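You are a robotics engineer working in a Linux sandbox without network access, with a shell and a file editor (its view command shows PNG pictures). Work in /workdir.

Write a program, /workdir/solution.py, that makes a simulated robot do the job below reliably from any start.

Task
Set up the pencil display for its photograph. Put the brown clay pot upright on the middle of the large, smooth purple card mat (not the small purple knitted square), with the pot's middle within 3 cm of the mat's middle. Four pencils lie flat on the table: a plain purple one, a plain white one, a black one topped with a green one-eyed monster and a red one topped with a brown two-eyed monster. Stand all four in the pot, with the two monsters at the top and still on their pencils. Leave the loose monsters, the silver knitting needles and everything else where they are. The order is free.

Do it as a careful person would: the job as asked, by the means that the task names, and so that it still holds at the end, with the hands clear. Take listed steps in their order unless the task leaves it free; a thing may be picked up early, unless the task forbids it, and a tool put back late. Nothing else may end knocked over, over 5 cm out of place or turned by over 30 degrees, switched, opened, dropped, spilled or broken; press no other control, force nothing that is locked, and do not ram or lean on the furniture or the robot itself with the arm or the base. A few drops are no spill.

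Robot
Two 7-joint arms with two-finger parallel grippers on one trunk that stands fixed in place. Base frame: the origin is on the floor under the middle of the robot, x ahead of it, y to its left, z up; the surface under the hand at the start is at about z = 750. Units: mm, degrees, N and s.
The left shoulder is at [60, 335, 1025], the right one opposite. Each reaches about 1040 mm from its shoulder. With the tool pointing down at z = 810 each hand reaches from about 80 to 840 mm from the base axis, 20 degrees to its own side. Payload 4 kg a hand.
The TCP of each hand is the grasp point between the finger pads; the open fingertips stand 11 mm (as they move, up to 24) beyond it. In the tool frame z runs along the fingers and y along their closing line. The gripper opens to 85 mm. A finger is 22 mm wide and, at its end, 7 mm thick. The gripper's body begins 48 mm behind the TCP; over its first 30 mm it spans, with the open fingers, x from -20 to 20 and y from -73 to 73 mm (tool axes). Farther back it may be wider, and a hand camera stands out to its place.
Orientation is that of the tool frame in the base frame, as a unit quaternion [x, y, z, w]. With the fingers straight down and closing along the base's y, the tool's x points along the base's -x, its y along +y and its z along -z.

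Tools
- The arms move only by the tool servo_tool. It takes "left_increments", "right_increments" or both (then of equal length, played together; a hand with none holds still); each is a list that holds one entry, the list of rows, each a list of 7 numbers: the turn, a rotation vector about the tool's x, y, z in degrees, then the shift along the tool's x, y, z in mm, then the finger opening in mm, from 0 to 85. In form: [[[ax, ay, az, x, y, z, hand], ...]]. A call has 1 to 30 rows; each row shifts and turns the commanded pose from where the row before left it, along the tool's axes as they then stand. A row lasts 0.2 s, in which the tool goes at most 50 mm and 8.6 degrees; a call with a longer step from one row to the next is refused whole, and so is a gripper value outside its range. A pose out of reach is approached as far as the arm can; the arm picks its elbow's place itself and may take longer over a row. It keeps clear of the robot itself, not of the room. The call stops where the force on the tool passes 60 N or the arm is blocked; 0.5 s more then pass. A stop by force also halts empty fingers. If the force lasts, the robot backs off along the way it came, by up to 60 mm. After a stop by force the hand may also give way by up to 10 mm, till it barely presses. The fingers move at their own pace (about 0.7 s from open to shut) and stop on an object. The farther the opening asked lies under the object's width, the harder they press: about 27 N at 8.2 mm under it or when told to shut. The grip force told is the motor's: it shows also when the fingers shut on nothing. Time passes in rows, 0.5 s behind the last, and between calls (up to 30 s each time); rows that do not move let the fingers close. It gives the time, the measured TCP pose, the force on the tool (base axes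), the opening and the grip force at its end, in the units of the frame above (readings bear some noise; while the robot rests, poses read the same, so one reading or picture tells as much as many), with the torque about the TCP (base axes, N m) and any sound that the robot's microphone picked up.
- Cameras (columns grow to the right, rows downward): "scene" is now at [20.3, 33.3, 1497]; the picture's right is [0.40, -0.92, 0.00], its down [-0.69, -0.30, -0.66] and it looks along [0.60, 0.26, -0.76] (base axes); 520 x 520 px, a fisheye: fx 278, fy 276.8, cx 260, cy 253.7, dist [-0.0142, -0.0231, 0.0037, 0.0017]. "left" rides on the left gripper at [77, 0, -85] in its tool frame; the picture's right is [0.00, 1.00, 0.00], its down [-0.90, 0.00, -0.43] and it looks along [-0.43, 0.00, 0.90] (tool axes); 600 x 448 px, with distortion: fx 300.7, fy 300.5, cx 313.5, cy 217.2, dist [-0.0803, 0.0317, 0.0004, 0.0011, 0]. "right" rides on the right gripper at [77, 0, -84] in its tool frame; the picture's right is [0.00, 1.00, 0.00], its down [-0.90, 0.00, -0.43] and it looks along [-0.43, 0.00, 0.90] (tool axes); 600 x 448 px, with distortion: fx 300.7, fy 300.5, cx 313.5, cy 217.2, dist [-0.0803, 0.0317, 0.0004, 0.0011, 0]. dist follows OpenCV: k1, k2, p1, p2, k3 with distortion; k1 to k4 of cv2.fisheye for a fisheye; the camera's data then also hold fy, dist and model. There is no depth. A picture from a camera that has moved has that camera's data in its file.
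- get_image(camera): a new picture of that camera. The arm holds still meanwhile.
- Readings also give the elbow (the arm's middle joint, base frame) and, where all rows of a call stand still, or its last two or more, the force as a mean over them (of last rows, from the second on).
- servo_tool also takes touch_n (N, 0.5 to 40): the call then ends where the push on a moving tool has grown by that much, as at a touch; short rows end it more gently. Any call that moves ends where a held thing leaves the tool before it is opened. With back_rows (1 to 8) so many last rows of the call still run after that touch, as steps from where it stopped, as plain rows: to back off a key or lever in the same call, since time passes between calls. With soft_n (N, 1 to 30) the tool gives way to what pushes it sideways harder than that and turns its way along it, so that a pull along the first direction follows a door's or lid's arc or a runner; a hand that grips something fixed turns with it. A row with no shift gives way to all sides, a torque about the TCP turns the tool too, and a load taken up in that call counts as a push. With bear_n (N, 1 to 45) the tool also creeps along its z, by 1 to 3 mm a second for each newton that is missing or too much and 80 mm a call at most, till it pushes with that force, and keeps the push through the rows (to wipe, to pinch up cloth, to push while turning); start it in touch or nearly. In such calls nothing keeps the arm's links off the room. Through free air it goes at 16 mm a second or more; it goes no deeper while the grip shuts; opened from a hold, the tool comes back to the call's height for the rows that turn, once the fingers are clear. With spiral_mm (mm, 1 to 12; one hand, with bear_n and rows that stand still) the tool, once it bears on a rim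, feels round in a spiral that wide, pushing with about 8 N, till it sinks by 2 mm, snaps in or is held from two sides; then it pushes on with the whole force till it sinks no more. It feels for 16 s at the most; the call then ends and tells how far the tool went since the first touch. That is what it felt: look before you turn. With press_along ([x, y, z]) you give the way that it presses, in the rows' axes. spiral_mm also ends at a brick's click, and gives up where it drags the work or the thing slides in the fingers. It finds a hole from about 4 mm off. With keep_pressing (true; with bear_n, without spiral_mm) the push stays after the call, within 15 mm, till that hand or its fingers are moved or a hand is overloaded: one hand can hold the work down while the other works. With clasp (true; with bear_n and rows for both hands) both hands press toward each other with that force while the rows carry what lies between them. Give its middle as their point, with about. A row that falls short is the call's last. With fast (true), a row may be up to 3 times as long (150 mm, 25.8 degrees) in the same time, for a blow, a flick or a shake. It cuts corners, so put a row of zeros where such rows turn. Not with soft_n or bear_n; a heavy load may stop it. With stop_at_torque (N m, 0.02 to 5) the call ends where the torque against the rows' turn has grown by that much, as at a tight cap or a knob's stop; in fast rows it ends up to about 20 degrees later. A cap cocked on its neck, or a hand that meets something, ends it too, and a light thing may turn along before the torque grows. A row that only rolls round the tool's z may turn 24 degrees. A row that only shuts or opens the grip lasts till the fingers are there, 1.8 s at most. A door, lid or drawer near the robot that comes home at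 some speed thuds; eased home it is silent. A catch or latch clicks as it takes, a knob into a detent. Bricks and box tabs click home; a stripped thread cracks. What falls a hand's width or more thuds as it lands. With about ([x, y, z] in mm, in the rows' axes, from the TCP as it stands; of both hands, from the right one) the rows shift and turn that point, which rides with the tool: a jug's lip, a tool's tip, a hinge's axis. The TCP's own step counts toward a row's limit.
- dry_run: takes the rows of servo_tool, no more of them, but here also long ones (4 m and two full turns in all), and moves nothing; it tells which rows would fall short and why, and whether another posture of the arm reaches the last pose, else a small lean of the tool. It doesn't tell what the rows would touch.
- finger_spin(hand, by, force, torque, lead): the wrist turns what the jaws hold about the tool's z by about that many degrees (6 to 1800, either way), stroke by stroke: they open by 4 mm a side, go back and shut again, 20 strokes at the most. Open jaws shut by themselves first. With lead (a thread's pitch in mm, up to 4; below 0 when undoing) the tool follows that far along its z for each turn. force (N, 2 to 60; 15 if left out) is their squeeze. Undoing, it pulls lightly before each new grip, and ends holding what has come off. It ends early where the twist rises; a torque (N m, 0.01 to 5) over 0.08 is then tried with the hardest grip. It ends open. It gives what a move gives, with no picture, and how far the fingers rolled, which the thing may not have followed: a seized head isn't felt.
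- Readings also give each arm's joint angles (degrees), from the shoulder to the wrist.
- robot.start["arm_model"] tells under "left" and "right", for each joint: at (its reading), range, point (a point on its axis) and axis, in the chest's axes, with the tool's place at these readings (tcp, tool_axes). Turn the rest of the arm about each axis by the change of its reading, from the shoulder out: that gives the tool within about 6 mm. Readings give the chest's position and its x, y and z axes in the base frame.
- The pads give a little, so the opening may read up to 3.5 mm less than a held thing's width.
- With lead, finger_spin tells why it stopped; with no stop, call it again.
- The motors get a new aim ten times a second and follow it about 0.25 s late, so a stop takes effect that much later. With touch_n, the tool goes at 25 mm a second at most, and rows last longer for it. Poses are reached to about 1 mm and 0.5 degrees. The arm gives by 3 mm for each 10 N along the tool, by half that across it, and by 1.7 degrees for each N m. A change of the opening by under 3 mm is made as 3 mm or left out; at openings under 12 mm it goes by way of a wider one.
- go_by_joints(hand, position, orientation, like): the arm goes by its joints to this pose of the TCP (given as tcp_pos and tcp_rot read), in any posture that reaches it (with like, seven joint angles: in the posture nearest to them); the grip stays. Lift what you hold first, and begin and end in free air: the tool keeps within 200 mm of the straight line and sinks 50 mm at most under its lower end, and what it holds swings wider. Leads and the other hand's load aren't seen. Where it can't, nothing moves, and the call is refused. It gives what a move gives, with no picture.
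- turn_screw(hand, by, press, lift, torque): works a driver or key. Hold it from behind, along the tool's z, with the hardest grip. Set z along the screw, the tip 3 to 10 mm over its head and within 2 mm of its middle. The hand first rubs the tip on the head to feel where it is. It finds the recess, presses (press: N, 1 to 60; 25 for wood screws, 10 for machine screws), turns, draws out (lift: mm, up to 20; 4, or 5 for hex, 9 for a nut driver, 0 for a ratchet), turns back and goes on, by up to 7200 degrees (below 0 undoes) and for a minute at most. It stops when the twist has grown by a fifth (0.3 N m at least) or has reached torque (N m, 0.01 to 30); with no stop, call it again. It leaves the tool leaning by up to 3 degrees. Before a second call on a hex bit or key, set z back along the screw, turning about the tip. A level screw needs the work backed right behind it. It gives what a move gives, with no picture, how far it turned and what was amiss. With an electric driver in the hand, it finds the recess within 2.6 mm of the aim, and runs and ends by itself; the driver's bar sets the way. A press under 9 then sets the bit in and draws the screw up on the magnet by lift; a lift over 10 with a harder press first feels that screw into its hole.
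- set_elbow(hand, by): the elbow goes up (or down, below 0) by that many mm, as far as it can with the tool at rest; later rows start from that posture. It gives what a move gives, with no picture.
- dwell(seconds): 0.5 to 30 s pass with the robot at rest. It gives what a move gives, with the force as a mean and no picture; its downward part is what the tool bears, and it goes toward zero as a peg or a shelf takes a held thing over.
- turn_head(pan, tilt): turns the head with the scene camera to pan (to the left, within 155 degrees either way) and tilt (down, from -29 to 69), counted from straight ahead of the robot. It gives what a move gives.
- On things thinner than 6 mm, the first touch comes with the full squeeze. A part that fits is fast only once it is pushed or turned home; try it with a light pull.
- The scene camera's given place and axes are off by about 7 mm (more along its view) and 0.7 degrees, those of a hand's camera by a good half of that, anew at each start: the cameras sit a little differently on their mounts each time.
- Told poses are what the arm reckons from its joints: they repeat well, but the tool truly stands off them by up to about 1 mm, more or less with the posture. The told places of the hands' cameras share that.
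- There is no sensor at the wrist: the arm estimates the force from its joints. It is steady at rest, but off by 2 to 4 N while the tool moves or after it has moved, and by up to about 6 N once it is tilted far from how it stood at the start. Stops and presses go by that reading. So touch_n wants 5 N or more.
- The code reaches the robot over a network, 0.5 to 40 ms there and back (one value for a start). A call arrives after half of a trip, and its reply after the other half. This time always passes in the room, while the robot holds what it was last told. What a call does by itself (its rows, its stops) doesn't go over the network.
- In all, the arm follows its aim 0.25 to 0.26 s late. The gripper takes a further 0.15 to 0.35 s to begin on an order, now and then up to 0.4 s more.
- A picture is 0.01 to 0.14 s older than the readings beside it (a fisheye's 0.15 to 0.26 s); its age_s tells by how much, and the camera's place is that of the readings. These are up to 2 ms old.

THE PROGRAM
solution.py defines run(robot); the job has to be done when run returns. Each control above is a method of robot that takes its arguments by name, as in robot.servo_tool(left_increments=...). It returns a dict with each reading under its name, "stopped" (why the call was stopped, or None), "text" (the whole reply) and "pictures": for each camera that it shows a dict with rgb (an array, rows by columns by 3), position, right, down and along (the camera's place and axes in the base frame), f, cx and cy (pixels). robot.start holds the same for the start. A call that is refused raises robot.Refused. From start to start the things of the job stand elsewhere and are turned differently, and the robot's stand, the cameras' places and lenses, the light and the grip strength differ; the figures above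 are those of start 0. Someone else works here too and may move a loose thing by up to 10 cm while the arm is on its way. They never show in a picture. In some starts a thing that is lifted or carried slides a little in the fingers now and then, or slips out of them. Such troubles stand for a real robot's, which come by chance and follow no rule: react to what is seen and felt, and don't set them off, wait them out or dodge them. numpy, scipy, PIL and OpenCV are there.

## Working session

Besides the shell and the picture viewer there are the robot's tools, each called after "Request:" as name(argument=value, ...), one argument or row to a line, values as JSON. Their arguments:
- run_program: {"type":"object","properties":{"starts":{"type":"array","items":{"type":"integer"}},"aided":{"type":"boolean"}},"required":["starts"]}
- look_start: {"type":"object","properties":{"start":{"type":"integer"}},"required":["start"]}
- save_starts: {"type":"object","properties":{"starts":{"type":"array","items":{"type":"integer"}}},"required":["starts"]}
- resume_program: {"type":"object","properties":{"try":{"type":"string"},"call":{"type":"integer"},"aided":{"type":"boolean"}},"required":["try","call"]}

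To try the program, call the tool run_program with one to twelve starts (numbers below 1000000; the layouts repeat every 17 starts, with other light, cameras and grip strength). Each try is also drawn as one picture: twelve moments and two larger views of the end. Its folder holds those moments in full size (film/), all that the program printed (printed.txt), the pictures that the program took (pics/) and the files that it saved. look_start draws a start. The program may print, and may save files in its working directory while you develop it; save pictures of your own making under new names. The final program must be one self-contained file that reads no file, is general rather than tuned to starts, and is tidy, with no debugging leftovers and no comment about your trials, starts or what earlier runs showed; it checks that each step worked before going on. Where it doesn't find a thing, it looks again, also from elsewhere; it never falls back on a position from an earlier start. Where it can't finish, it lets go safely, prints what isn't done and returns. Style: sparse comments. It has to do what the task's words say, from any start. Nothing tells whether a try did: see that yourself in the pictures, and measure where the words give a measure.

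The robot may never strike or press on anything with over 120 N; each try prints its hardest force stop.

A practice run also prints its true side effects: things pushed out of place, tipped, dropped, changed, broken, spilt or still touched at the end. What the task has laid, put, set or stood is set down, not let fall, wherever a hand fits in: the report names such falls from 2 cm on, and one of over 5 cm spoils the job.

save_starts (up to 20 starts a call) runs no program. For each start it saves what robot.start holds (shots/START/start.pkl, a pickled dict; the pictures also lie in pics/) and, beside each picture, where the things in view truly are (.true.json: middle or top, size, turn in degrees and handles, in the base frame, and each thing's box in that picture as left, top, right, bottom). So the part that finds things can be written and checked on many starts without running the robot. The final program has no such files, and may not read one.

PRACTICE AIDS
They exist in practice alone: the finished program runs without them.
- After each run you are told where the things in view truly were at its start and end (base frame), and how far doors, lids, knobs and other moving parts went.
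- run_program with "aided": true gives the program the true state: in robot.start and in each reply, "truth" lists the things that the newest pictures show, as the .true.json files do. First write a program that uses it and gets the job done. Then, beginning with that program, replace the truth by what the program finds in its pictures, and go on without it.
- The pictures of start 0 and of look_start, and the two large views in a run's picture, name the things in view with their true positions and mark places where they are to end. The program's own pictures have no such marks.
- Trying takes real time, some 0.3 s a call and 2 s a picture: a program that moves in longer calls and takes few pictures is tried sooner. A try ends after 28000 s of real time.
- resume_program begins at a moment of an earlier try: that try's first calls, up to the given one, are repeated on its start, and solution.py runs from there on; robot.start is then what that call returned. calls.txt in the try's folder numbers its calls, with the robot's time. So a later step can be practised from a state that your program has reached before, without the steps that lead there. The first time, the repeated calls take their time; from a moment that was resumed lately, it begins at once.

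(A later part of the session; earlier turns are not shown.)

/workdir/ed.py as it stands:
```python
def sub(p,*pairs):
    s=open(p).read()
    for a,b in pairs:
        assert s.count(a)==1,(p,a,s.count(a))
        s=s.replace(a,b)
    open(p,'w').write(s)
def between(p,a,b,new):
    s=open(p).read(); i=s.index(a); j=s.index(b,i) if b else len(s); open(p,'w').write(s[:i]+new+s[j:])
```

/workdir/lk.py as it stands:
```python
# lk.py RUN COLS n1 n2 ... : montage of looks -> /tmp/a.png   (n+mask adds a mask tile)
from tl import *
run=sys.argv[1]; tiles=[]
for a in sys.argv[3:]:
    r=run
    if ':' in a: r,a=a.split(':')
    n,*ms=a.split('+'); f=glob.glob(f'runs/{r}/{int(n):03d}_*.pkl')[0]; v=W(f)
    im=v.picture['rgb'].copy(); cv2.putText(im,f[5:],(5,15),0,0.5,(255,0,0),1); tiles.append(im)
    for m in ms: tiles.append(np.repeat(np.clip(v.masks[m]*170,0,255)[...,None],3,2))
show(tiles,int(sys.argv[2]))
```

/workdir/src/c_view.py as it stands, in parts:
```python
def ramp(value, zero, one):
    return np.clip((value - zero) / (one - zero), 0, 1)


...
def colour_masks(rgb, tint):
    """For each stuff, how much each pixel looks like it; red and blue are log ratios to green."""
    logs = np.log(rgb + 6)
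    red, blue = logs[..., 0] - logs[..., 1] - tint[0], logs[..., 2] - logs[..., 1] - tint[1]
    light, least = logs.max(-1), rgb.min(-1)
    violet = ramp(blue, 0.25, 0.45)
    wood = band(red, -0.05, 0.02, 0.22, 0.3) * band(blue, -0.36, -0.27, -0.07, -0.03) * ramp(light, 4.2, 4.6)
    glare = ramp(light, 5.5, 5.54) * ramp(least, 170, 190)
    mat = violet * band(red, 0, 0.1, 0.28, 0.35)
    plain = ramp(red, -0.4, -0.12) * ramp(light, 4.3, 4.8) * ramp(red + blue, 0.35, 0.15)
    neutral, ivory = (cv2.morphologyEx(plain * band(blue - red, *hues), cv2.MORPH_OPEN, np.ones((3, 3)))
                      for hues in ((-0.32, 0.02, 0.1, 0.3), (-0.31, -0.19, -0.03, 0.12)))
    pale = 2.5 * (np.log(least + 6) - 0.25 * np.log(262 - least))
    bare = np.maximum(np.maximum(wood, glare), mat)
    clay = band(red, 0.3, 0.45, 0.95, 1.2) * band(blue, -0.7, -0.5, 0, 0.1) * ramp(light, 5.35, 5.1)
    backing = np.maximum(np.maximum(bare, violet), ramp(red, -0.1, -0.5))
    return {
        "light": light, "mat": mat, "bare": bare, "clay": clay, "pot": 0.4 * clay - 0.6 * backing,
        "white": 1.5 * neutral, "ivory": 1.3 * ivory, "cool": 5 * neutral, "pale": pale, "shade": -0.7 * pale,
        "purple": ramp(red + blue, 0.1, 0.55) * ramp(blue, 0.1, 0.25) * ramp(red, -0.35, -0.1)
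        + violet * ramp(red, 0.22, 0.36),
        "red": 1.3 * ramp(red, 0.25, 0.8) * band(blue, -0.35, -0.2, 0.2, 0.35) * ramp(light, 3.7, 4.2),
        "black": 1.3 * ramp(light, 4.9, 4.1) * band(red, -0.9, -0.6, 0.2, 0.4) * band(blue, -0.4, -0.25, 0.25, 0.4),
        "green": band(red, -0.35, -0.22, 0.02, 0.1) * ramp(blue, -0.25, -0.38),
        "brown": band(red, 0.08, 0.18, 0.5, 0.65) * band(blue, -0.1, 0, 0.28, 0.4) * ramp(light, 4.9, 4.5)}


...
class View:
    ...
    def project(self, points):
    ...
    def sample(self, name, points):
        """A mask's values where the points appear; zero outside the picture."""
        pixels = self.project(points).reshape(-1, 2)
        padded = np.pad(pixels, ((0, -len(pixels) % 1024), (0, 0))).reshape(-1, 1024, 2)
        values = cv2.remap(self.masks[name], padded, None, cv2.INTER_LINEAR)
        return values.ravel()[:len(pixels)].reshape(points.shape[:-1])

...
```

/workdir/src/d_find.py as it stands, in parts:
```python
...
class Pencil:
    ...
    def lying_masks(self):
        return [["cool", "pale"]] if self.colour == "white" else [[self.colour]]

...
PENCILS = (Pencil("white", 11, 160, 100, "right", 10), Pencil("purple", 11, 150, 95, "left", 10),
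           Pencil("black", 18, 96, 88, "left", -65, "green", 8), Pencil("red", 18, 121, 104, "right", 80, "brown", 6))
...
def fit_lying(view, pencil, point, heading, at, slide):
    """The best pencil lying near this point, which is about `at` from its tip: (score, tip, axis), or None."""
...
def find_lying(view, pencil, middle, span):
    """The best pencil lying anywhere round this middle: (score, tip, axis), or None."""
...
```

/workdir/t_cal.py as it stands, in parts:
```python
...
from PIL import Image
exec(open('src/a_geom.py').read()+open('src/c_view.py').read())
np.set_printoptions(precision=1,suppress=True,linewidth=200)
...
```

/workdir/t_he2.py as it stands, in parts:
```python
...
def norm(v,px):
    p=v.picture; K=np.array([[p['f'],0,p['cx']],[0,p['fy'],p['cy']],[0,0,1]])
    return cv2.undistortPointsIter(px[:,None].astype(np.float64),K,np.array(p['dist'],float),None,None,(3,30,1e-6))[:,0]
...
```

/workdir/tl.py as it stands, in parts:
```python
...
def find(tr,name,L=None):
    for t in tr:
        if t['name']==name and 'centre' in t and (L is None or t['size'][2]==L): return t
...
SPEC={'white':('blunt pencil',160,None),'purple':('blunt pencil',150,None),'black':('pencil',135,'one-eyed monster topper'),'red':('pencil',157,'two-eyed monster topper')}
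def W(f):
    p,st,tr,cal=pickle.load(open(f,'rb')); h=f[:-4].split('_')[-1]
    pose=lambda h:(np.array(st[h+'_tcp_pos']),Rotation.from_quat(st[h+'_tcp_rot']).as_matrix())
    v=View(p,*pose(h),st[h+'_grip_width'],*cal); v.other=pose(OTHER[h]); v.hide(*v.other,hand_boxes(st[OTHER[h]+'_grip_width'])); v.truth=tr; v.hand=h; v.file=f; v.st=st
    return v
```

View /tmp/a.png

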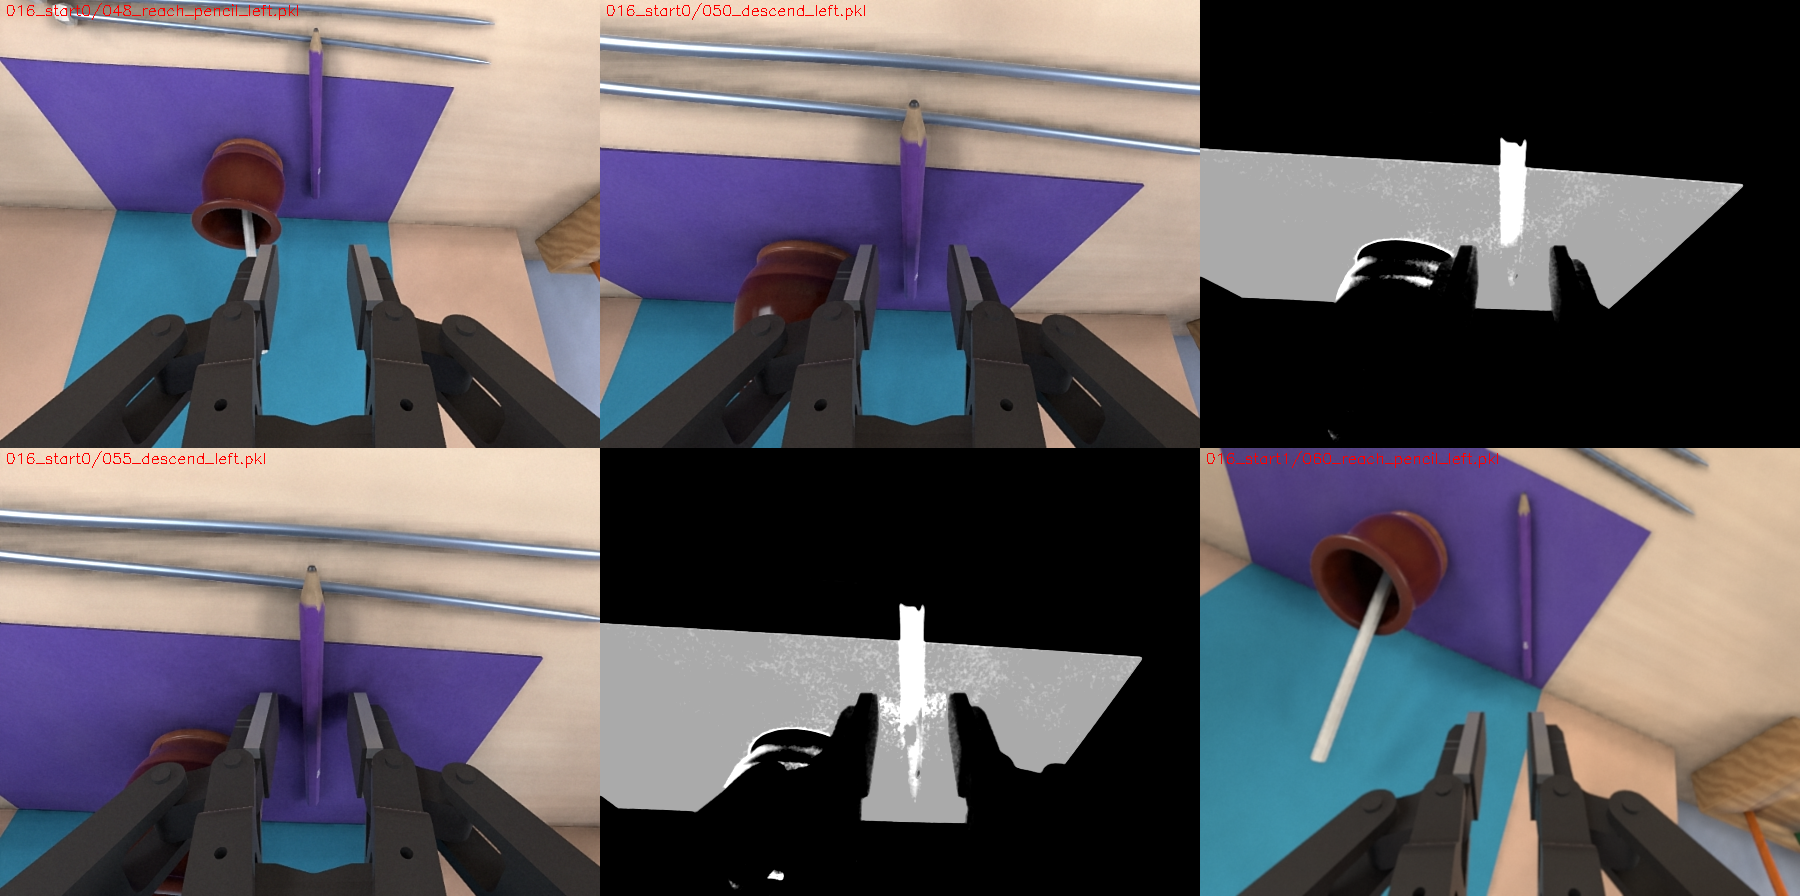

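```bash
cd /workdir && python - <<'E'
from ed import *
sub('src/c_view.py',('''        + violet * ramp(red, 0.22, 0.36),
''','''        + violet * ramp(red, 0.22, 0.36),
        "lilac": 2 * violet * np.maximum(logs[..., 0] - 3.3, 0),
'''))
sub('src/d_find.py',('''        return [["cool", "pale"]] if self.colour == "white" else [[self.colour]]''','''        return {"white": [["cool", "pale"]], "purple": [["purple"], ["lilac"]]}.get(self.colour, [[self.colour]])'''))
E
cat > t_l2.py <<'E'
# find_lying on every overview / reach / descend view vs truth
from tl import *
import collections
cols=sys.argv[1].split(); S=collections.defaultdict(list)
for run in sys.argv[2:]:
  for f in sorted(glob.glob(f'runs/{run}*/*.pkl')):
    kind=f.split('/')[-1][4:9]
    if kind not in('overv','reach','desce'): continue
    v=W(f)
    for P in PENCILS:
        if P.colour not in cols: continue
        t=find(v.truth,*SPEC[P.colour][:2]); lying=t and t['centre'][2]<775
        c=np.array(t['centre']) if t else None
        if kind!='overv' and not(lying and np.linalg.norm((c-v.tcp)[:2])<110): continue
        fit=find_lying(v,P,v.eye+[100,0,0],420) if kind=='overv' else find_lying(v,P,v.tcp,220)
        if fit and fit[0]<=0.3: fit=None
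        e=np.linalg.norm(fit[1]+fit[2]*SPEC[P.colour][1]/2-c) if fit and t else np.nan
        px=v.project(c) if t else None
        vis=lying and v.sample('seen',c[None])[0]>0.5 and 40<px[0]<560 and 40<px[1]<400
        k='ok' if e<12 else 'false' if fit else 'miss' if vis else 'none'
        S[P.colour,kind,k].append((round(float(fit[0]),2) if fit else 0,f[5:-4],(fit[1]+70*fit[2]).round() if fit else c))
for k in sorted(S):
    print(k,len(S[k]),np.percentile([100*s[0] for s in S[k]],[0,10,50,100]))
    if k[2] in('false','miss'):
        for s in S[k][:6]: print('     ',*s)
E
time python t_l2.py purple 016_start0 016_start1 016_start3 016_start5
```

```text
('purple', 'desce', 'false') 62 [30.  37.2 54.  66. ]
      0.61 016_start0/053_descend_left [817.  57. 754.]
      0.42 016_start0/054_descend_left [820.  58. 754.]
      0.36 016_start0/055_descend_left [820.  58. 754.]
      0.56 016_start0/057_descend_left [818.  58. 754.]
      0.43 016_start0/058_descend_left [820.  58. 754.]
      0.6 016_start0/061_descend_left [818.  57. 754.]
('purple', 'desce', 'miss') 10 [0. 0. 0. 0.]
      0 016_start0/050_descend_left [799.  56. 756.]
      0 016_start0/078_descend_left [800.  56. 756.]
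      0 016_start0/081_descend_left [800.  56. 756.]
      0 016_start0/114_descend_left [800.  56. 756.]
      0 016_start0/121_descend_left [800.  56. 756.]
      0 016_start0/146_descend_left [800.  56. 756.]
('purple', 'desce', 'ok') 55 [32. 39. 58. 89.]
('purple', 'overv', 'false') 14 [32.  34.2 41.  75. ]
      0.38 016_start0/047_overview_left [820.  55. 754.]
      0.37 016_start0/075_overview_left [821.  56. 754.]
      0.4 016_start0/102_overview_left [820.  55. 754.]
      0.38 016_start0/128_overview_left [821.  55. 754.]
      0.37 016_start0/154_overview_left [821.  54. 754.]
      0.42 016_start1/085_overview_right [ 588. -365.  754.]
('purple', 'overv', 'miss') 6 [0. 0. 0. 0.]
      0 016_start1/048_overview_left [836. 144. 755.]
      0 016_start1/053_overview_left [836. 144. 755.]
      0 016_start1/083_overview_left [836. 144. 755.]
      0 016_start1/089_overview_left [836. 144. 755.]
      0 016_start1/095_overview_left [836. 144. 755.]
      0 016_start1/124_overview_left [836. 144. 755.]
('purple', 'overv', 'none') 44 [0. 0. 0. 0.]
('purple', 'overv', 'ok') 22 [31.  41.  77.5 85. ]
('purple', 'reach', 'false') 40 [51.  52.  55.5 60. ]
      0.51 016_start0/048_reach_pencil_left [818.  58. 754.]
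      0.55 016_start0/051_reach_pencil_left [818.  58. 754.]
      0.56 016_start0/052_reach_pencil_left [817.  58. 754.]
      0.58 016_start0/056_reach_pencil_left [817.  58. 754.]
      0.55 016_start0/060_reach_pencil_left [817.  58. 754.]
      0.56 016_start0/064_reach_pencil_left [817.  58. 754.]
('purple', 'reach', 'ok') 26 [41.  44.5 56.  87. ]
real	0m55.289s
user	0m54.851s
sys	0m1.624s
```

```bash
cd /workdir && python - <<'E'
from tl import *
P=PENCILS[1]
for n in(48,53,83,89,85):
    v=W(glob.glob(f'runs/016_start1/{n:03d}_*')[0]); fit_lying.last=[]
    print(n,v.eye,find_lying(v,P,v.eye+[100,0,0],420),fit_lying.last); fit_lying.last=[]
    print('  ',fit_lying(v,P,np.array([836,144,755.]),14,75,12),fit_lying.last)
E
python lk.py 016_start1 3 48+purple+lilac 53+lilac 85
```

```text
48 [ 623.4   36.9 1139.4] (np.float32(0.19978456), array([918.8, 181.7, 753.8]), array([-0.9, -0.4,  0. ])) [(0.21, 0.46, 1.0), (0.21, 0.46, 1.0), (0.14, 0.6, 0.41), (0.14, 0.6, 0.41), (0.01, 0.26, 1.0), (0.01, 0.26, 1.0)]
   None [(0.01, 0.27, 1.0)]
53 [ 624.4  146.2 1139.6] (np.float32(0.27864316), array([918.6, 180.8, 753.8]), array([-0.9, -0.4,  0. ])) [(0.3, 0.55, 1.0), (0.3, 0.55, 1.0), (0.01, 0.26, 1.0), (0.02, 0.27, 1.0), (0.02, 0.27, 1.0), (0.02, 0.27, 1.0)]
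   None [(0.05, 0.3, 1.0)]
83 [ 624.1   37.2 1139.3] (np.float32(0.2156612), array([918.9, 181.1, 753.8]), array([-0.9, -0.4,  0. ])) [(0.22, 0.47, 1.0), (0.22, 0.47, 1.0), (0.01, 0.26, 1.0), (0.01, 0.26, 1.0), (0.22, 0.47, 1.0), (0.22, 0.47, 1.0)]
   None [(0.03, 0.28, 1.0)]
89 [ 623.3   35.8 1139.6] (np.float32(0.20804709), array([919.3, 181.6, 753.8]), array([-0.9, -0.4,  0. ])) [(0.22, 0.47, 1.0), (0.22, 0.47, 1.0), (0.01, 0.26, 1.0), (0.01, 0.26, 1.0), (-0.09, 0.16, 1.0), (-0.09, 0.16, 1.0)]
   None [(0.01, 0.28, 1.0)]
85 [ 420.4 -229.5 1140. ] (np.float32(0.41582412), array([ 588.7, -295.5,  753.8]), array([-0., -1.,  0.])) [(0.42, 0.67, 1.0), (0.42, 0.67, 1.0), (-0.11, 0.14, 1.0), (-0.11, 0.14, 1.0)]
   None [(0.0, 0.0, 0.0)]
```

View /tmp/a.png

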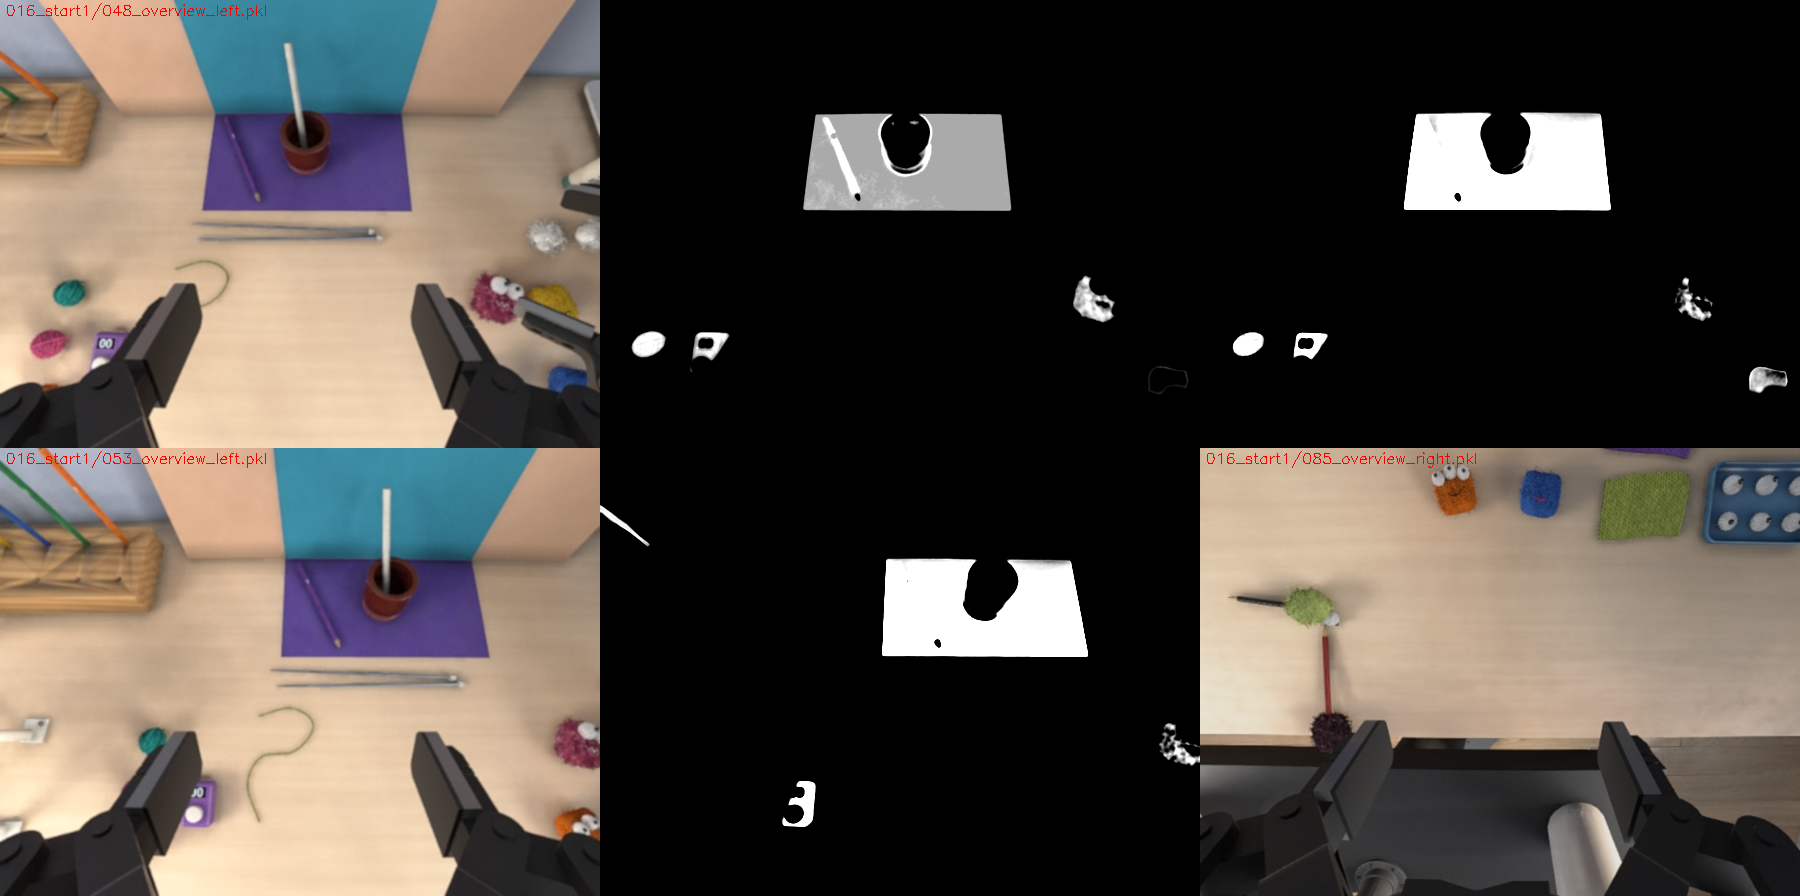

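```bash
cd /workdir && ls && cat build.sh && wc -l src/*
```

```text
__pycache__
bak
build.sh
cal.pkl
cols.pkl
dump.py
ed.py
he.pkl
kin0.py
lg.sh
lib0.py
lk.py
mont.py
pics
runs
shots
sm.py
solution.py
src
st_h.py
start0
t1.py
t_cal.py
t_cal2.py
t_col.py
t_cols.py
t_h2.py
t_he.py
t_he2.py
t_held.py
t_l2.py
t_lie.py
t_p2.py
t_pot.py
t_pp.py
t_s.py
t_w.py
tl.py
viz.py
#!/bin/bash
# build.sh dev | final | fault "WHICH" "STAGES" SALT
cd /workdir
if [ "$1" = final ]; then cat src/[a-f]_*.py | grep -v '#DBG$' | python -c "import sys,re; print(re.sub(r'\n{4,}','\n\n\n',sys.stdin.read()),end='')" > solution.py
else cat src/[a-f]_*.py src/z_dbg.py > solution.py; fi
if [ "$1" = fault ]; then echo "WHICH='$2'.split(); STAGES='$3'.split(); SALT=${4:-0}" >> solution.py; cat src/z_fault.py >> solution.py; fi
python -m py_compile solution.py && wc -l solution.py
  164 src/a_geom.py
  162 src/b_rig.py
  122 src/c_view.py
  243 src/d_find.py
  189 src/e_plan.py
  394 src/f_job.py
  123 src/x_aided.py
   42 src/z_dbg.py
   23 src/z_fault.py
 1462 total
```

```bash
cd /workdir && cat src/a_geom.py src/b_rig.py src/c_view.py
```

```text
"""Stand four pencils in the clay pot, on the middle of the purple mat."""
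import itertools
from dataclasses import dataclass

import cv2
import numpy as np
from scipy import ndimage, optimize
from scipy.spatial.transform import Rotation

HANDS = ("left", "right")
SIDE = {"left": 1, "right": -1}
OTHER = {"left": "right", "right": "left"}
TABLE = 750.0
OPEN = 85.0
CAMERA = np.array([77.0, 0.0, -84.5])
UP = np.array([0.0, 0.0, 1.0])


def unit(v):
    v = np.asarray(v, float)
    return v / (np.linalg.norm(v, axis=-1, keepdims=True) + 1e-12)


def turn(axis, degrees):
    return Rotation.from_euler(axis, degrees, degrees=True).as_matrix()


def bearing(degrees):
    a = np.radians(degrees)
    return np.stack([np.cos(a), np.sin(a), np.zeros_like(a)], -1)


def azimuth(v):
    return np.degrees(np.arctan2(v[..., 1], v[..., 0]))


def wrap(degrees):
    return (degrees + 180) % 360 - 180


def angle_between(frame, other):
    return np.degrees(Rotation.from_matrix(frame.T @ other).magnitude())


def at_height(xy, z):
    return np.array([xy[0], xy[1], z], float)


def tool_frame(heading, lean, camera_up=True):
    """The fingers lean from straight down toward the heading and close level."""
    frame = turn("z", heading) @ turn("y", 180 - lean)
    return frame @ turn("z", 180) if camera_up else frame


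def finger_reach(opening):
    """How far the fingertips stand beyond the TCP."""
    return 24.0 - 57.2 + np.sqrt(57.2 ** 2 - (opening / 2 - 5.5) ** 2)


def hand_boxes(opening):
    """Low and high corners of boxes round the hand, in the tool frame, mirrored in y."""
    w, tip = opening / 2, finger_reach(opening)
    return np.array([
        [[-11, w, tip - 38], [11, w + 9, tip]],
        [[-15, w, tip - 60], [15, w + 22, tip - 34]],
        [[-20, w / 2, -50], [20, w + 40, tip - 48]],
        [[-20, 0, -100], [20, 62 + w / 4, -48]],
        [[-42, 0, -330], [42, 42, -95]],
        [[40, 0, -120], [99, 16, -81]],
        [[-56, 0, -121], [0, 19, -81]],
        [[35, 0, -182], [82, 47, -138]]], float)


def hand_corners(opening):
    corners = np.array([c for box in hand_boxes(opening) for c in itertools.product(*box.T)])
    return np.unique(np.vstack([corners, corners * [1, -1, 1]]), axis=0)


def hand_gap(points, position, frame, opening):
    """Distance from each of the points to the hand."""
    local = (points - position) @ frame
    local[..., 1] = np.abs(local[..., 1])
    boxes = hand_boxes(opening)
    out = np.maximum(boxes[:, 0] - local[..., None, :], local[..., None, :] - boxes[:, 1])
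    return np.linalg.norm(np.maximum(out, 0), axis=-1).min(-1)


class Kinematics:
    """One arm's joint chain; angles are in degrees, many postures at a time."""

    def __init__(self, start, hand):
        model = start["arm_model"][hand]
        axes, origin = np.array(start["chest axes"]).T, np.array(start["chest position"])
        self.rest = np.array(model["at"])
        self.low, self.high = np.array(model["range"]).T
        self.points = np.array(model["point"]) @ axes.T + origin
        self.axes = unit(np.array(model["axis"]) @ axes.T)
        self.skew = np.cross(np.eye(3), self.axes[:, None])
        self.tcp = axes @ model["tcp"] + origin
        self.frame = axes @ np.array(model["tool_axes"]).T

    def forward(self, q):
        angle = np.radians(np.atleast_2d(q) - self.rest)[..., None, None]
        steps = np.eye(3) + np.sin(angle) * self.skew + (1 - np.cos(angle)) * (self.skew @ self.skew)
        rot, shift = np.tile(np.eye(3), (len(steps), 1, 1)), np.zeros((len(steps), 3))
        joints, axes = [], []
        for j in range(7):
            joints.append(rot @ self.points[j] + shift)
            axes.append(rot @ self.axes[j])
            rot = rot @ steps[:, j]
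            shift = joints[-1] - rot @ self.points[j]
        return rot @ self.tcp + shift, rot @ self.frame, np.stack(joints, 1), np.stack(axes, 1)

    def inverse(self, position, frame, seeds, rounds=30):
        q = np.array(np.atleast_2d(seeds), float)
        for _ in range(rounds):
            tcp, rot, joints, axes = self.forward(q)
            twist = Rotation.from_matrix(frame @ rot.transpose(0, 2, 1)).as_rotvec()
            error = np.c_[(position - tcp) / 300, twist]
            jac = np.concatenate([np.cross(axes, tcp[:, None] - joints) / 300, axes], 2)
            gram = jac.transpose(0, 2, 1) @ jac + 5e-4 * np.eye(6)
            step = np.degrees(jac @ np.linalg.solve(gram, error[..., None]))[..., 0]
            step /= np.maximum(1, np.abs(step).max(1, keepdims=True) / 25)
            q = np.clip(q + step, self.low, self.high)
        return q, np.linalg.norm(error, axis=1) < 3e-3

    def steer(self, q, positions):
        """Bends shoulder and elbow so that each posture has the TCP at its position."""
        q, free = q.copy(), [0, 1, 3]
        for _ in range(8):
            tcp, _, joints, axes = self.forward(q)
            jac = np.cross(axes, tcp[:, None] - joints)[:, free]
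            gram = jac.transpose(0, 2, 1) @ jac + 2500 * np.eye(3)
            step = np.degrees(jac @ np.linalg.solve(gram, (positions - tcp)[..., None]))[..., 0]
            q[:, free] = np.clip(q[:, free] + np.clip(step, -15, 15), [-170, -120, 8], [170, 120, 140])
        return q

    def strain(self, q):
        """Grows near joint limits, with a stretched arm and with a low or swung-out elbow."""
        q = np.atleast_2d(q)
        margin = np.minimum(q - self.low, self.high - q)
        elbow = self.forward(q)[2][:, 3]
        return (np.maximum(0, np.array([25, 25, 25, 18, 25, 20, 25]) - margin) ** 2).sum(1) * 0.2 \
            + np.maximum(0, 25 - q[:, 3]) + 0.25 * np.abs(q[:, 2] + 35) + 0.15 * np.maximum(0, np.abs(q[:, 4]) - 80) \
            + 0.3 * np.maximum(0, 1130 - elbow[:, 2]) + 0.3 * np.maximum(0, np.abs(elbow[:, 1]) - 470)

    def postures(self, poses, near=None):
        """Postures for the first pose from which the later ones follow, as (cost, q), best first."""
        seeds = np.array([[0, 45, j3, 90, j5, j6, j7] for j3 in (-55, -35, -10)
                          for j5 in (-110, 0, 110) for j6 in (-50, 50) for j7 in (-110, 0, 110)], float)
        if near is not None:
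            seeds = np.vstack([seeds, near])
        first, good = self.inverse(*poses[0], seeds)
        first = first[good & (first[:, 1] > -20) & (np.abs(first[:, 2]) < 100)]
        if not len(first):
            return []
        q, cost = first, self.strain(first)
        for pose in poses[1:]:
            after, good = self.inverse(*pose, q, 12)
            swing = np.maximum(0, np.abs(after - q).max(1) - 40)
            q, cost = after, np.maximum(cost, self.strain(after) + swing + 1e3 * ~good)
        if near is not None:
            cost = cost + 0.05 * np.abs(first - near).max(1)
        return [(cost[i], first[i]) for i in np.argsort(cost) if cost[i] < 150]


class Trouble(Exception):
    """A step did not work; the job is looked at afresh."""


class Rig:
    """Moves the arms and keeps their latest readings."""

    def __init__(self, robot):
        self.robot = robot
        self.state = dict(robot.start)
        self.arms = {h: Kinematics(robot.start, h) for h in HANDS}
        self.opening = {h: 85.0 for h in HANDS}
        self.load = {h: np.zeros((0, 3)) for h in HANDS}
        self.wall, self.middle = 880.0, 0.0
        self.tall = None

    def call(self, control, **arguments):
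        reply = getattr(self.robot, control)(**arguments)
        self.state.update(reply)
        return reply

    def pose(self, hand):
        frame = Rotation.from_quat(self.state[hand + "_tcp_rot"]).as_matrix()
        return np.array(self.state[hand + "_tcp_pos"], float), frame

    def joints(self, hand):
        return np.array(self.state[hand + "_joint angles"], float)

    def width(self, hand):
        return self.state[hand + "_grip_width"]

    def rows(self, hand, rows, **options):
        rows = [[float(v) for v in row] for row in rows]
        for i in range(0, len(rows), 30):
            reply = self.call("servo_tool", **{hand + "_increments": [rows[i:i + 30]]}, **options)
            if reply["stopped"]:
                log('   stopped:', reply["stopped"][:90]) #DBG
                return reply["stopped"]
        return None

    def glide(self, hand, position, frame=None, pace=25.0, **options):
        """A straight move; gives the reason if it was stopped."""
        here, rot = self.pose(hand)
        twist = Rotation.from_matrix(rot.T @ (rot if frame is None else frame)).as_rotvec(degrees=True)
        count = int(max(1, np.ceil(np.linalg.norm(position - here) / pace),
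                        np.ceil(np.linalg.norm(twist) / min(6.0, pace / 3))))
        rows = []
        for _ in range(count):
            rows.append([*twist / count, *(position - here) @ rot / count, self.opening[hand]])
            rot = rot @ Rotation.from_rotvec(twist / count, degrees=True).as_matrix()
        return self.rows(hand, rows, **options)

    def shift(self, hand, by, **options):
        return self.glide(hand, self.pose(hand)[0] + by, **options)

    def lower(self, hand, height):
        """Goes straight down till something is touched, at most to this height."""
        return self.glide(hand, at_height(self.pose(hand)[0], height), pace=3, touch_n=5)

    def grip(self, hand, opening):
        if opening != self.opening[hand]:
            self.opening[hand] = float(opening)
            self.rows(hand, [[0, 0, 0, 0, 0, 0, opening]] * 3)
        return self.width(hand)

    def outline(self, hand, q):
        """Points on the hand and its load, and along the arm, for each posture."""
        tcp, rot, joints, _ = self.arms[hand].forward(q)
        local = np.vstack([hand_corners(self.width(hand)), self.load[hand]])
        share = np.linspace(0, 1, 6)[:, None, None, None]
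        links = share * joints[:, [1, 3, 5]] + (1 - share) * np.stack(
            [joints[:, 3], joints[:, 5], tcp - 90 * rot[:, :, 2]], 1)
        links = links.transpose(1, 0, 2, 3).reshape(len(tcp), -1, 3)
        return tcp[:, None] + local @ rot.transpose(0, 2, 1), links

    def clearance(self, hand, q):
        """Least room, for each posture, to the things on the table, the backdrop and the other arm."""
        corners, links = self.outline(hand, q)
        points = np.concatenate([corners, links - 50 * UP], 1)
        x, y, z = np.moveaxis(points, -1, 0)
        room = np.minimum(z - TABLE - np.interp(np.abs(y - self.middle), [330, 400], [60, 220]), self.wall - 10 - x)
        room = np.minimum(room, np.hypot(x, y) - 90)
        if self.tall is not None:
            beside = np.linalg.norm(points[..., :2] - self.tall, axis=-1) - 115
            room = np.minimum(room, np.maximum(beside, z - TABLE - 200))
        return np.minimum(room.min(1), self.arm_gap(hand, corners, links))

    def arm_gap(self, hand, corners, links):
        far_corners, far_links = self.outline(OTHER[hand], self.joints(OTHER[hand]))
        return np.min([np.linalg.norm(mine[:, :, None] - theirs, axis=-1).min((1, 2)) - radius - far_radius - 40
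                       for mine, radius in ((corners, 0), (links, 50))
                       for theirs, far_radius in ((far_corners[0], 0), (far_links[0], 50))], 0)

    def routes(self, hand, start, goal):
        """Yields lists of postures that lead from start to goal in free air."""
        arm = self.arms[hand]
        ends = arm.forward([start, goal])[0]
        count = int(max(np.abs(goal - start).max() / 5, np.linalg.norm(ends[1] - ends[0]) / 20)) + 3
        share = np.linspace(0, 1, count)[:, None]
        arch = np.minimum(1, 4 * np.minimum(share, 1 - share))
        for bulge in ([0, 0, 0], [0, 0, 40], [-50, 30, 40], [0, 60, 40], [0, 0, 100], [-90, 60, 100],
                      [60, 0, 100], [-60, 120, 160]):
            line = ends[0] + share * (ends[1] - ends[0]) + arch * bulge * [1, SIDE[hand], 1]
            path = start + share * (goal - start)
            path[1:-1] = arm.steer(path[1:-1], line[1:-1])
            room = self.clearance(hand, path)
            if (room < np.minimum(0, np.minimum(room[0] + 150 * share, room[-1] + 150 * (1 - share)))[:, 0] - 8).any():
                continue
            tcp, stops = arm.forward(path)[0], [0]
            while stops[-1] < count - 1:
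                i = stops[-1]
                for j in range(count - 1, i, -1):
                    direct = np.linspace(path[i], path[j], j - i + 1)
                    stray = np.linalg.norm(arm.forward(direct)[0] - tcp[i:j + 1], axis=1)
                    if (stray < np.clip(room[i:j + 1], 12, 45)).all():
                        break
                stops.append(j)
            yield list(path[stops[1:]])

    def follow(self, hand, route, pose):
        for q in route:
            tcp, rot = pose if q is route[-1] else (v[0] for v in self.arms[hand].forward(q)[:2])
            reply = self.call("go_by_joints", hand=hand, position=[float(v) for v in tcp],
                              orientation=Rotation.from_matrix(rot).as_quat().tolist(), like=q.tolist())
            if reply["stopped"]:
                raise Trouble(f"the {hand} arm was stopped: {reply['stopped']}")

    def try_travel(self, hand, poses):
        position, frame = self.pose(hand)
        distance, angle = np.linalg.norm(position - poses[0][0]), angle_between(frame, poses[0][1])
        if distance < 30 and angle < 12:
            return distance < 4 and angle < 1.5 or not self.glide(hand, *poses[0])
        tried = []
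        for _, goal in self.arms[hand].postures(poses, self.joints(hand)):
            if len(tried) == 3 or any(np.abs(goal - q).max() < 20 for q in tried):
                continue
            tried.append(goal)
            far = self.arm_gap(hand, *self.outline(hand, goal))[0]
            if far < -10:
                log('   goal near other arm', far) #DBG
                continue
            for route in itertools.islice(self.routes(hand, self.joints(hand), goal), 3):
                try:
                    self.follow(hand, route, poses[0])
                    log('   t%.0f'%self.state['time'], hand, 'travel', np.round(poses[0][0]), len(route), np.round(self.joints(hand)), 'dq%.0f far%.0f'%(np.abs(self.joints(hand)-goal).max(),far)) #DBG
                    return True
                except self.robot.Refused as refusal:
                    log('   REFUSED', refusal, np.round(route), far) #DBG
                    break
        return False

    def park(self, hand):
        pose = np.array([430, SIDE[hand] * 340, 1090.0]), tool_frame(0, 0)
        return np.linalg.norm(self.pose(hand)[0] - pose[0]) > 10 and self.try_travel(hand, [pose])

    def travel(self, hand, *poses):
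        """Goes by joints to the first pose, in a posture from which the later ones can be reached."""
        if not (self.try_travel(hand, poses)
                or not len(self.load[OTHER[hand]]) and self.park(OTHER[hand]) and self.try_travel(hand, poses)):
            raise Trouble(f"the {hand} arm finds no free way")


def ramp(value, zero, one):
    return np.clip((value - zero) / (one - zero), 0, 1)


def band(value, *corners):
    return ramp(value, *corners[:2]) * ramp(value, corners[3], corners[2])


def grid(*axes):
    return np.stack(np.meshgrid(*axes, indexing="ij"), -1).reshape(-1, len(axes))


def search(score, best, *stages):
    """Ever finer grid searches round the best point; a stage gives (span, step) for each number."""
    for stage in stages:
        trials = best + grid(*[np.arange(-span, span + 1e-6, step) for span, step in stage])
        scores = np.concatenate([score(trials[i:i + 4000]) for i in range(0, len(trials), 4000)])
        best = trials[np.argmax(scores)]
    return best, scores.max()


def colour_masks(rgb, tint):
    """For each stuff, how much each pixel looks like it; red and blue are log ratios to green."""
    logs = np.log(rgb + 6)
    red, blue = logs[..., 0] - logs[..., 1] - tint[0], logs[..., 2] - logs[..., 1] - tint[1]
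    light, least = logs.max(-1), rgb.min(-1)
    violet = ramp(blue, 0.25, 0.45)
    wood = band(red, -0.05, 0.02, 0.22, 0.3) * band(blue, -0.36, -0.27, -0.07, -0.03) * ramp(light, 4.2, 4.6)
    glare = ramp(light, 5.5, 5.54) * ramp(least, 170, 190)
    mat = violet * band(red, 0, 0.1, 0.28, 0.35)
    plain = ramp(red, -0.4, -0.12) * ramp(light, 4.3, 4.8) * ramp(red + blue, 0.35, 0.15)
    neutral, ivory = (cv2.morphologyEx(plain * band(blue - red, *hues), cv2.MORPH_OPEN, np.ones((3, 3)))
                      for hues in ((-0.32, 0.02, 0.1, 0.3), (-0.31, -0.19, -0.03, 0.12)))
    pale = 2.5 * (np.log(least + 6) - 0.25 * np.log(262 - least))
    bare = np.maximum(np.maximum(wood, glare), mat)
    clay = band(red, 0.3, 0.45, 0.95, 1.2) * band(blue, -0.7, -0.5, 0, 0.1) * ramp(light, 5.35, 5.1)
    backing = np.maximum(np.maximum(bare, violet), ramp(red, -0.1, -0.5))
    return {
        "light": light, "mat": mat, "bare": bare, "clay": clay, "pot": 0.4 * clay - 0.6 * backing,
        "white": 1.5 * neutral, "ivory": 1.3 * ivory, "cool": 5 * neutral, "pale": pale, "shade": -0.7 * pale,
        "purple": ramp(red + blue, 0.1, 0.55) * ramp(blue, 0.1, 0.25) * ramp(red, -0.35, -0.1)
        + violet * ramp(red, 0.22, 0.36),
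        "lilac": 2 * violet * np.maximum(logs[..., 0] - 3.3, 0),
        "red": 1.3 * ramp(red, 0.25, 0.8) * band(blue, -0.35, -0.2, 0.2, 0.35) * ramp(light, 3.7, 4.2),
        "black": 1.3 * ramp(light, 4.9, 4.1) * band(red, -0.9, -0.6, 0.2, 0.4) * band(blue, -0.4, -0.25, 0.25, 0.4),
        "green": band(red, -0.35, -0.22, 0.02, 0.1) * ramp(blue, -0.25, -0.38),
        "brown": band(red, 0.08, 0.18, 0.5, 0.65) * band(blue, -0.1, 0, 0.28, 0.4) * ramp(light, 4.9, 4.5)}


def colour_cast(views):
    """How far the table's hue in these views is from that of pale wood."""
    rgb = np.vstack([cv2.blur(view.picture["rgb"], (5, 5)).reshape(-1, 3) for view in views]).astype(float)
    logs = np.log(rgb[(rgb.max(1) < 235) & (rgb.min(1) > 100)] + 6)
    cast = logs[:, [0, 2]] - logs[:, [1]] - [0.12, -0.15]
    cast = cast[(np.abs(cast) < 0.13).all(1)]
    return np.median(cast, 0).astype(np.float32) if len(cast) > 2000 else np.zeros(2, np.float32)


class View:
    """A hand camera's picture, with the pose and opening of the hand that took it."""

    def __init__(self, picture, tcp, frame, opening, offset=(0, 0, 0), tint=(0, 0), aim=(0, 0, 0)):
        self.picture, self.tcp, self.frame = picture, tcp, frame
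        swivel = Rotation.from_rotvec(frame @ aim)
        self.eye = tcp + swivel.apply(picture["position"] + frame @ offset - tcp)
        self.axes = swivel.apply([picture["right"], picture["down"], picture["along"]])
        self.masks = colour_masks(cv2.GaussianBlur(picture["rgb"].astype(np.float32), (0, 0), 0.7), tint)
        self.masks["seen"] = np.ones(picture["rgb"].shape[:2], np.float32)
        self.hide(tcp, frame, hand_boxes(opening)[:4])

    def project(self, points):
        x, y, z = np.moveaxis((points - self.eye) @ self.axes.T, -1, 0)
        x, y = x / np.maximum(z, 1), y / np.maximum(z, 1)
        r2 = np.minimum(x * x + y * y, 3)
        k1, k2, p1, p2, k3 = self.picture["dist"]
        gain = 1 + r2 * (k1 + r2 * (k2 + r2 * k3))
        u = x * gain + 2 * p1 * x * y + p2 * (r2 + 2 * x * x)
        v = y * gain + 2 * p2 * x * y + p1 * (r2 + 2 * y * y)
        pixels = np.stack([self.picture["f"] * u + self.picture["cx"], self.picture["fy"] * v + self.picture["cy"]], -1)
        return np.clip(pixels, -9999, 9999).astype(np.float32)

    def sample(self, name, points):
        """A mask's values where the points appear; zero outside the picture."""
        pixels = self.project(points).reshape(-1, 2)
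        padded = np.pad(pixels, ((0, -len(pixels) % 1024), (0, 0))).reshape(-1, 1024, 2)
        values = cv2.remap(self.masks[name], padded, None, cv2.INTER_LINEAR)
        return values.ravel()[:len(pixels)].reshape(points.shape[:-1])

    def hide(self, tcp, frame, boxes):
        """Marks what a hand's boxes cover as not seen."""
        for box, mirror in itertools.product(boxes, (1, -1)):
            corners = tcp + grid(*box.T) * [1, mirror, 1] @ frame.T
            if ((corners - self.eye) @ self.axes[2] > 5).all():
                cv2.fillConvexPoly(self.masks["seen"], cv2.convexHull(self.project(corners).round().astype(np.int32)), 0)


def mount_error(views):
    """How far the camera sits from its told place (tool frame), from where it sees the open pads' edges."""
    edges = np.array([[[7, 0, 0], [-7, 0, 0]], [[-11, 0, -33], [-11, 0, -6]],
                      [[11, 1, -3.2], [11, 5, -3.2]], [[-11, 0.3, -36.5], [-11, 1.7, -36.5]]])
    points = np.linspace(edges[:, 0], edges[:, 1], 8).reshape(-1, 3) + [0, OPEN / 2, finger_reach(OPEN)]
    outward = np.tile(unit([[0, -1, 1], [-1, -1, 0], [1, 0, 1], [-1, 0, -1]]), (8, 1))
    points, outward = (np.vstack([v, v * [1, -1, 1]]) for v in (points, outward))

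    def contrast(offsets, reach):
        total = 0
        for view in views:
            light, dark = (np.exp(view.sample("light", view.tcp + (points + side * outward - offsets[:, None])
                                              @ view.frame.T)) for side in (reach, -reach))
            total = total + np.tanh((light - dark) / 120).mean(1)
        return total

    rough, _ = search(lambda offsets: contrast(offsets, 1.0), np.zeros(3), [(12, 1.0)] * 3)
    return search(lambda offsets: contrast(offsets, 0.5), rough, [(1.5, 0.25)] * 3)[0]


def aim_error(view, seen, known):
    """The turn of the camera about the TCP (tool frame) that puts a point where it is known to be."""
    seen = view.eye + unit(seen - view.eye) * np.linalg.norm(known - view.eye)
    return np.cross(unit(seen - view.tcp), unit(known - view.tcp)) @ view.frame
```

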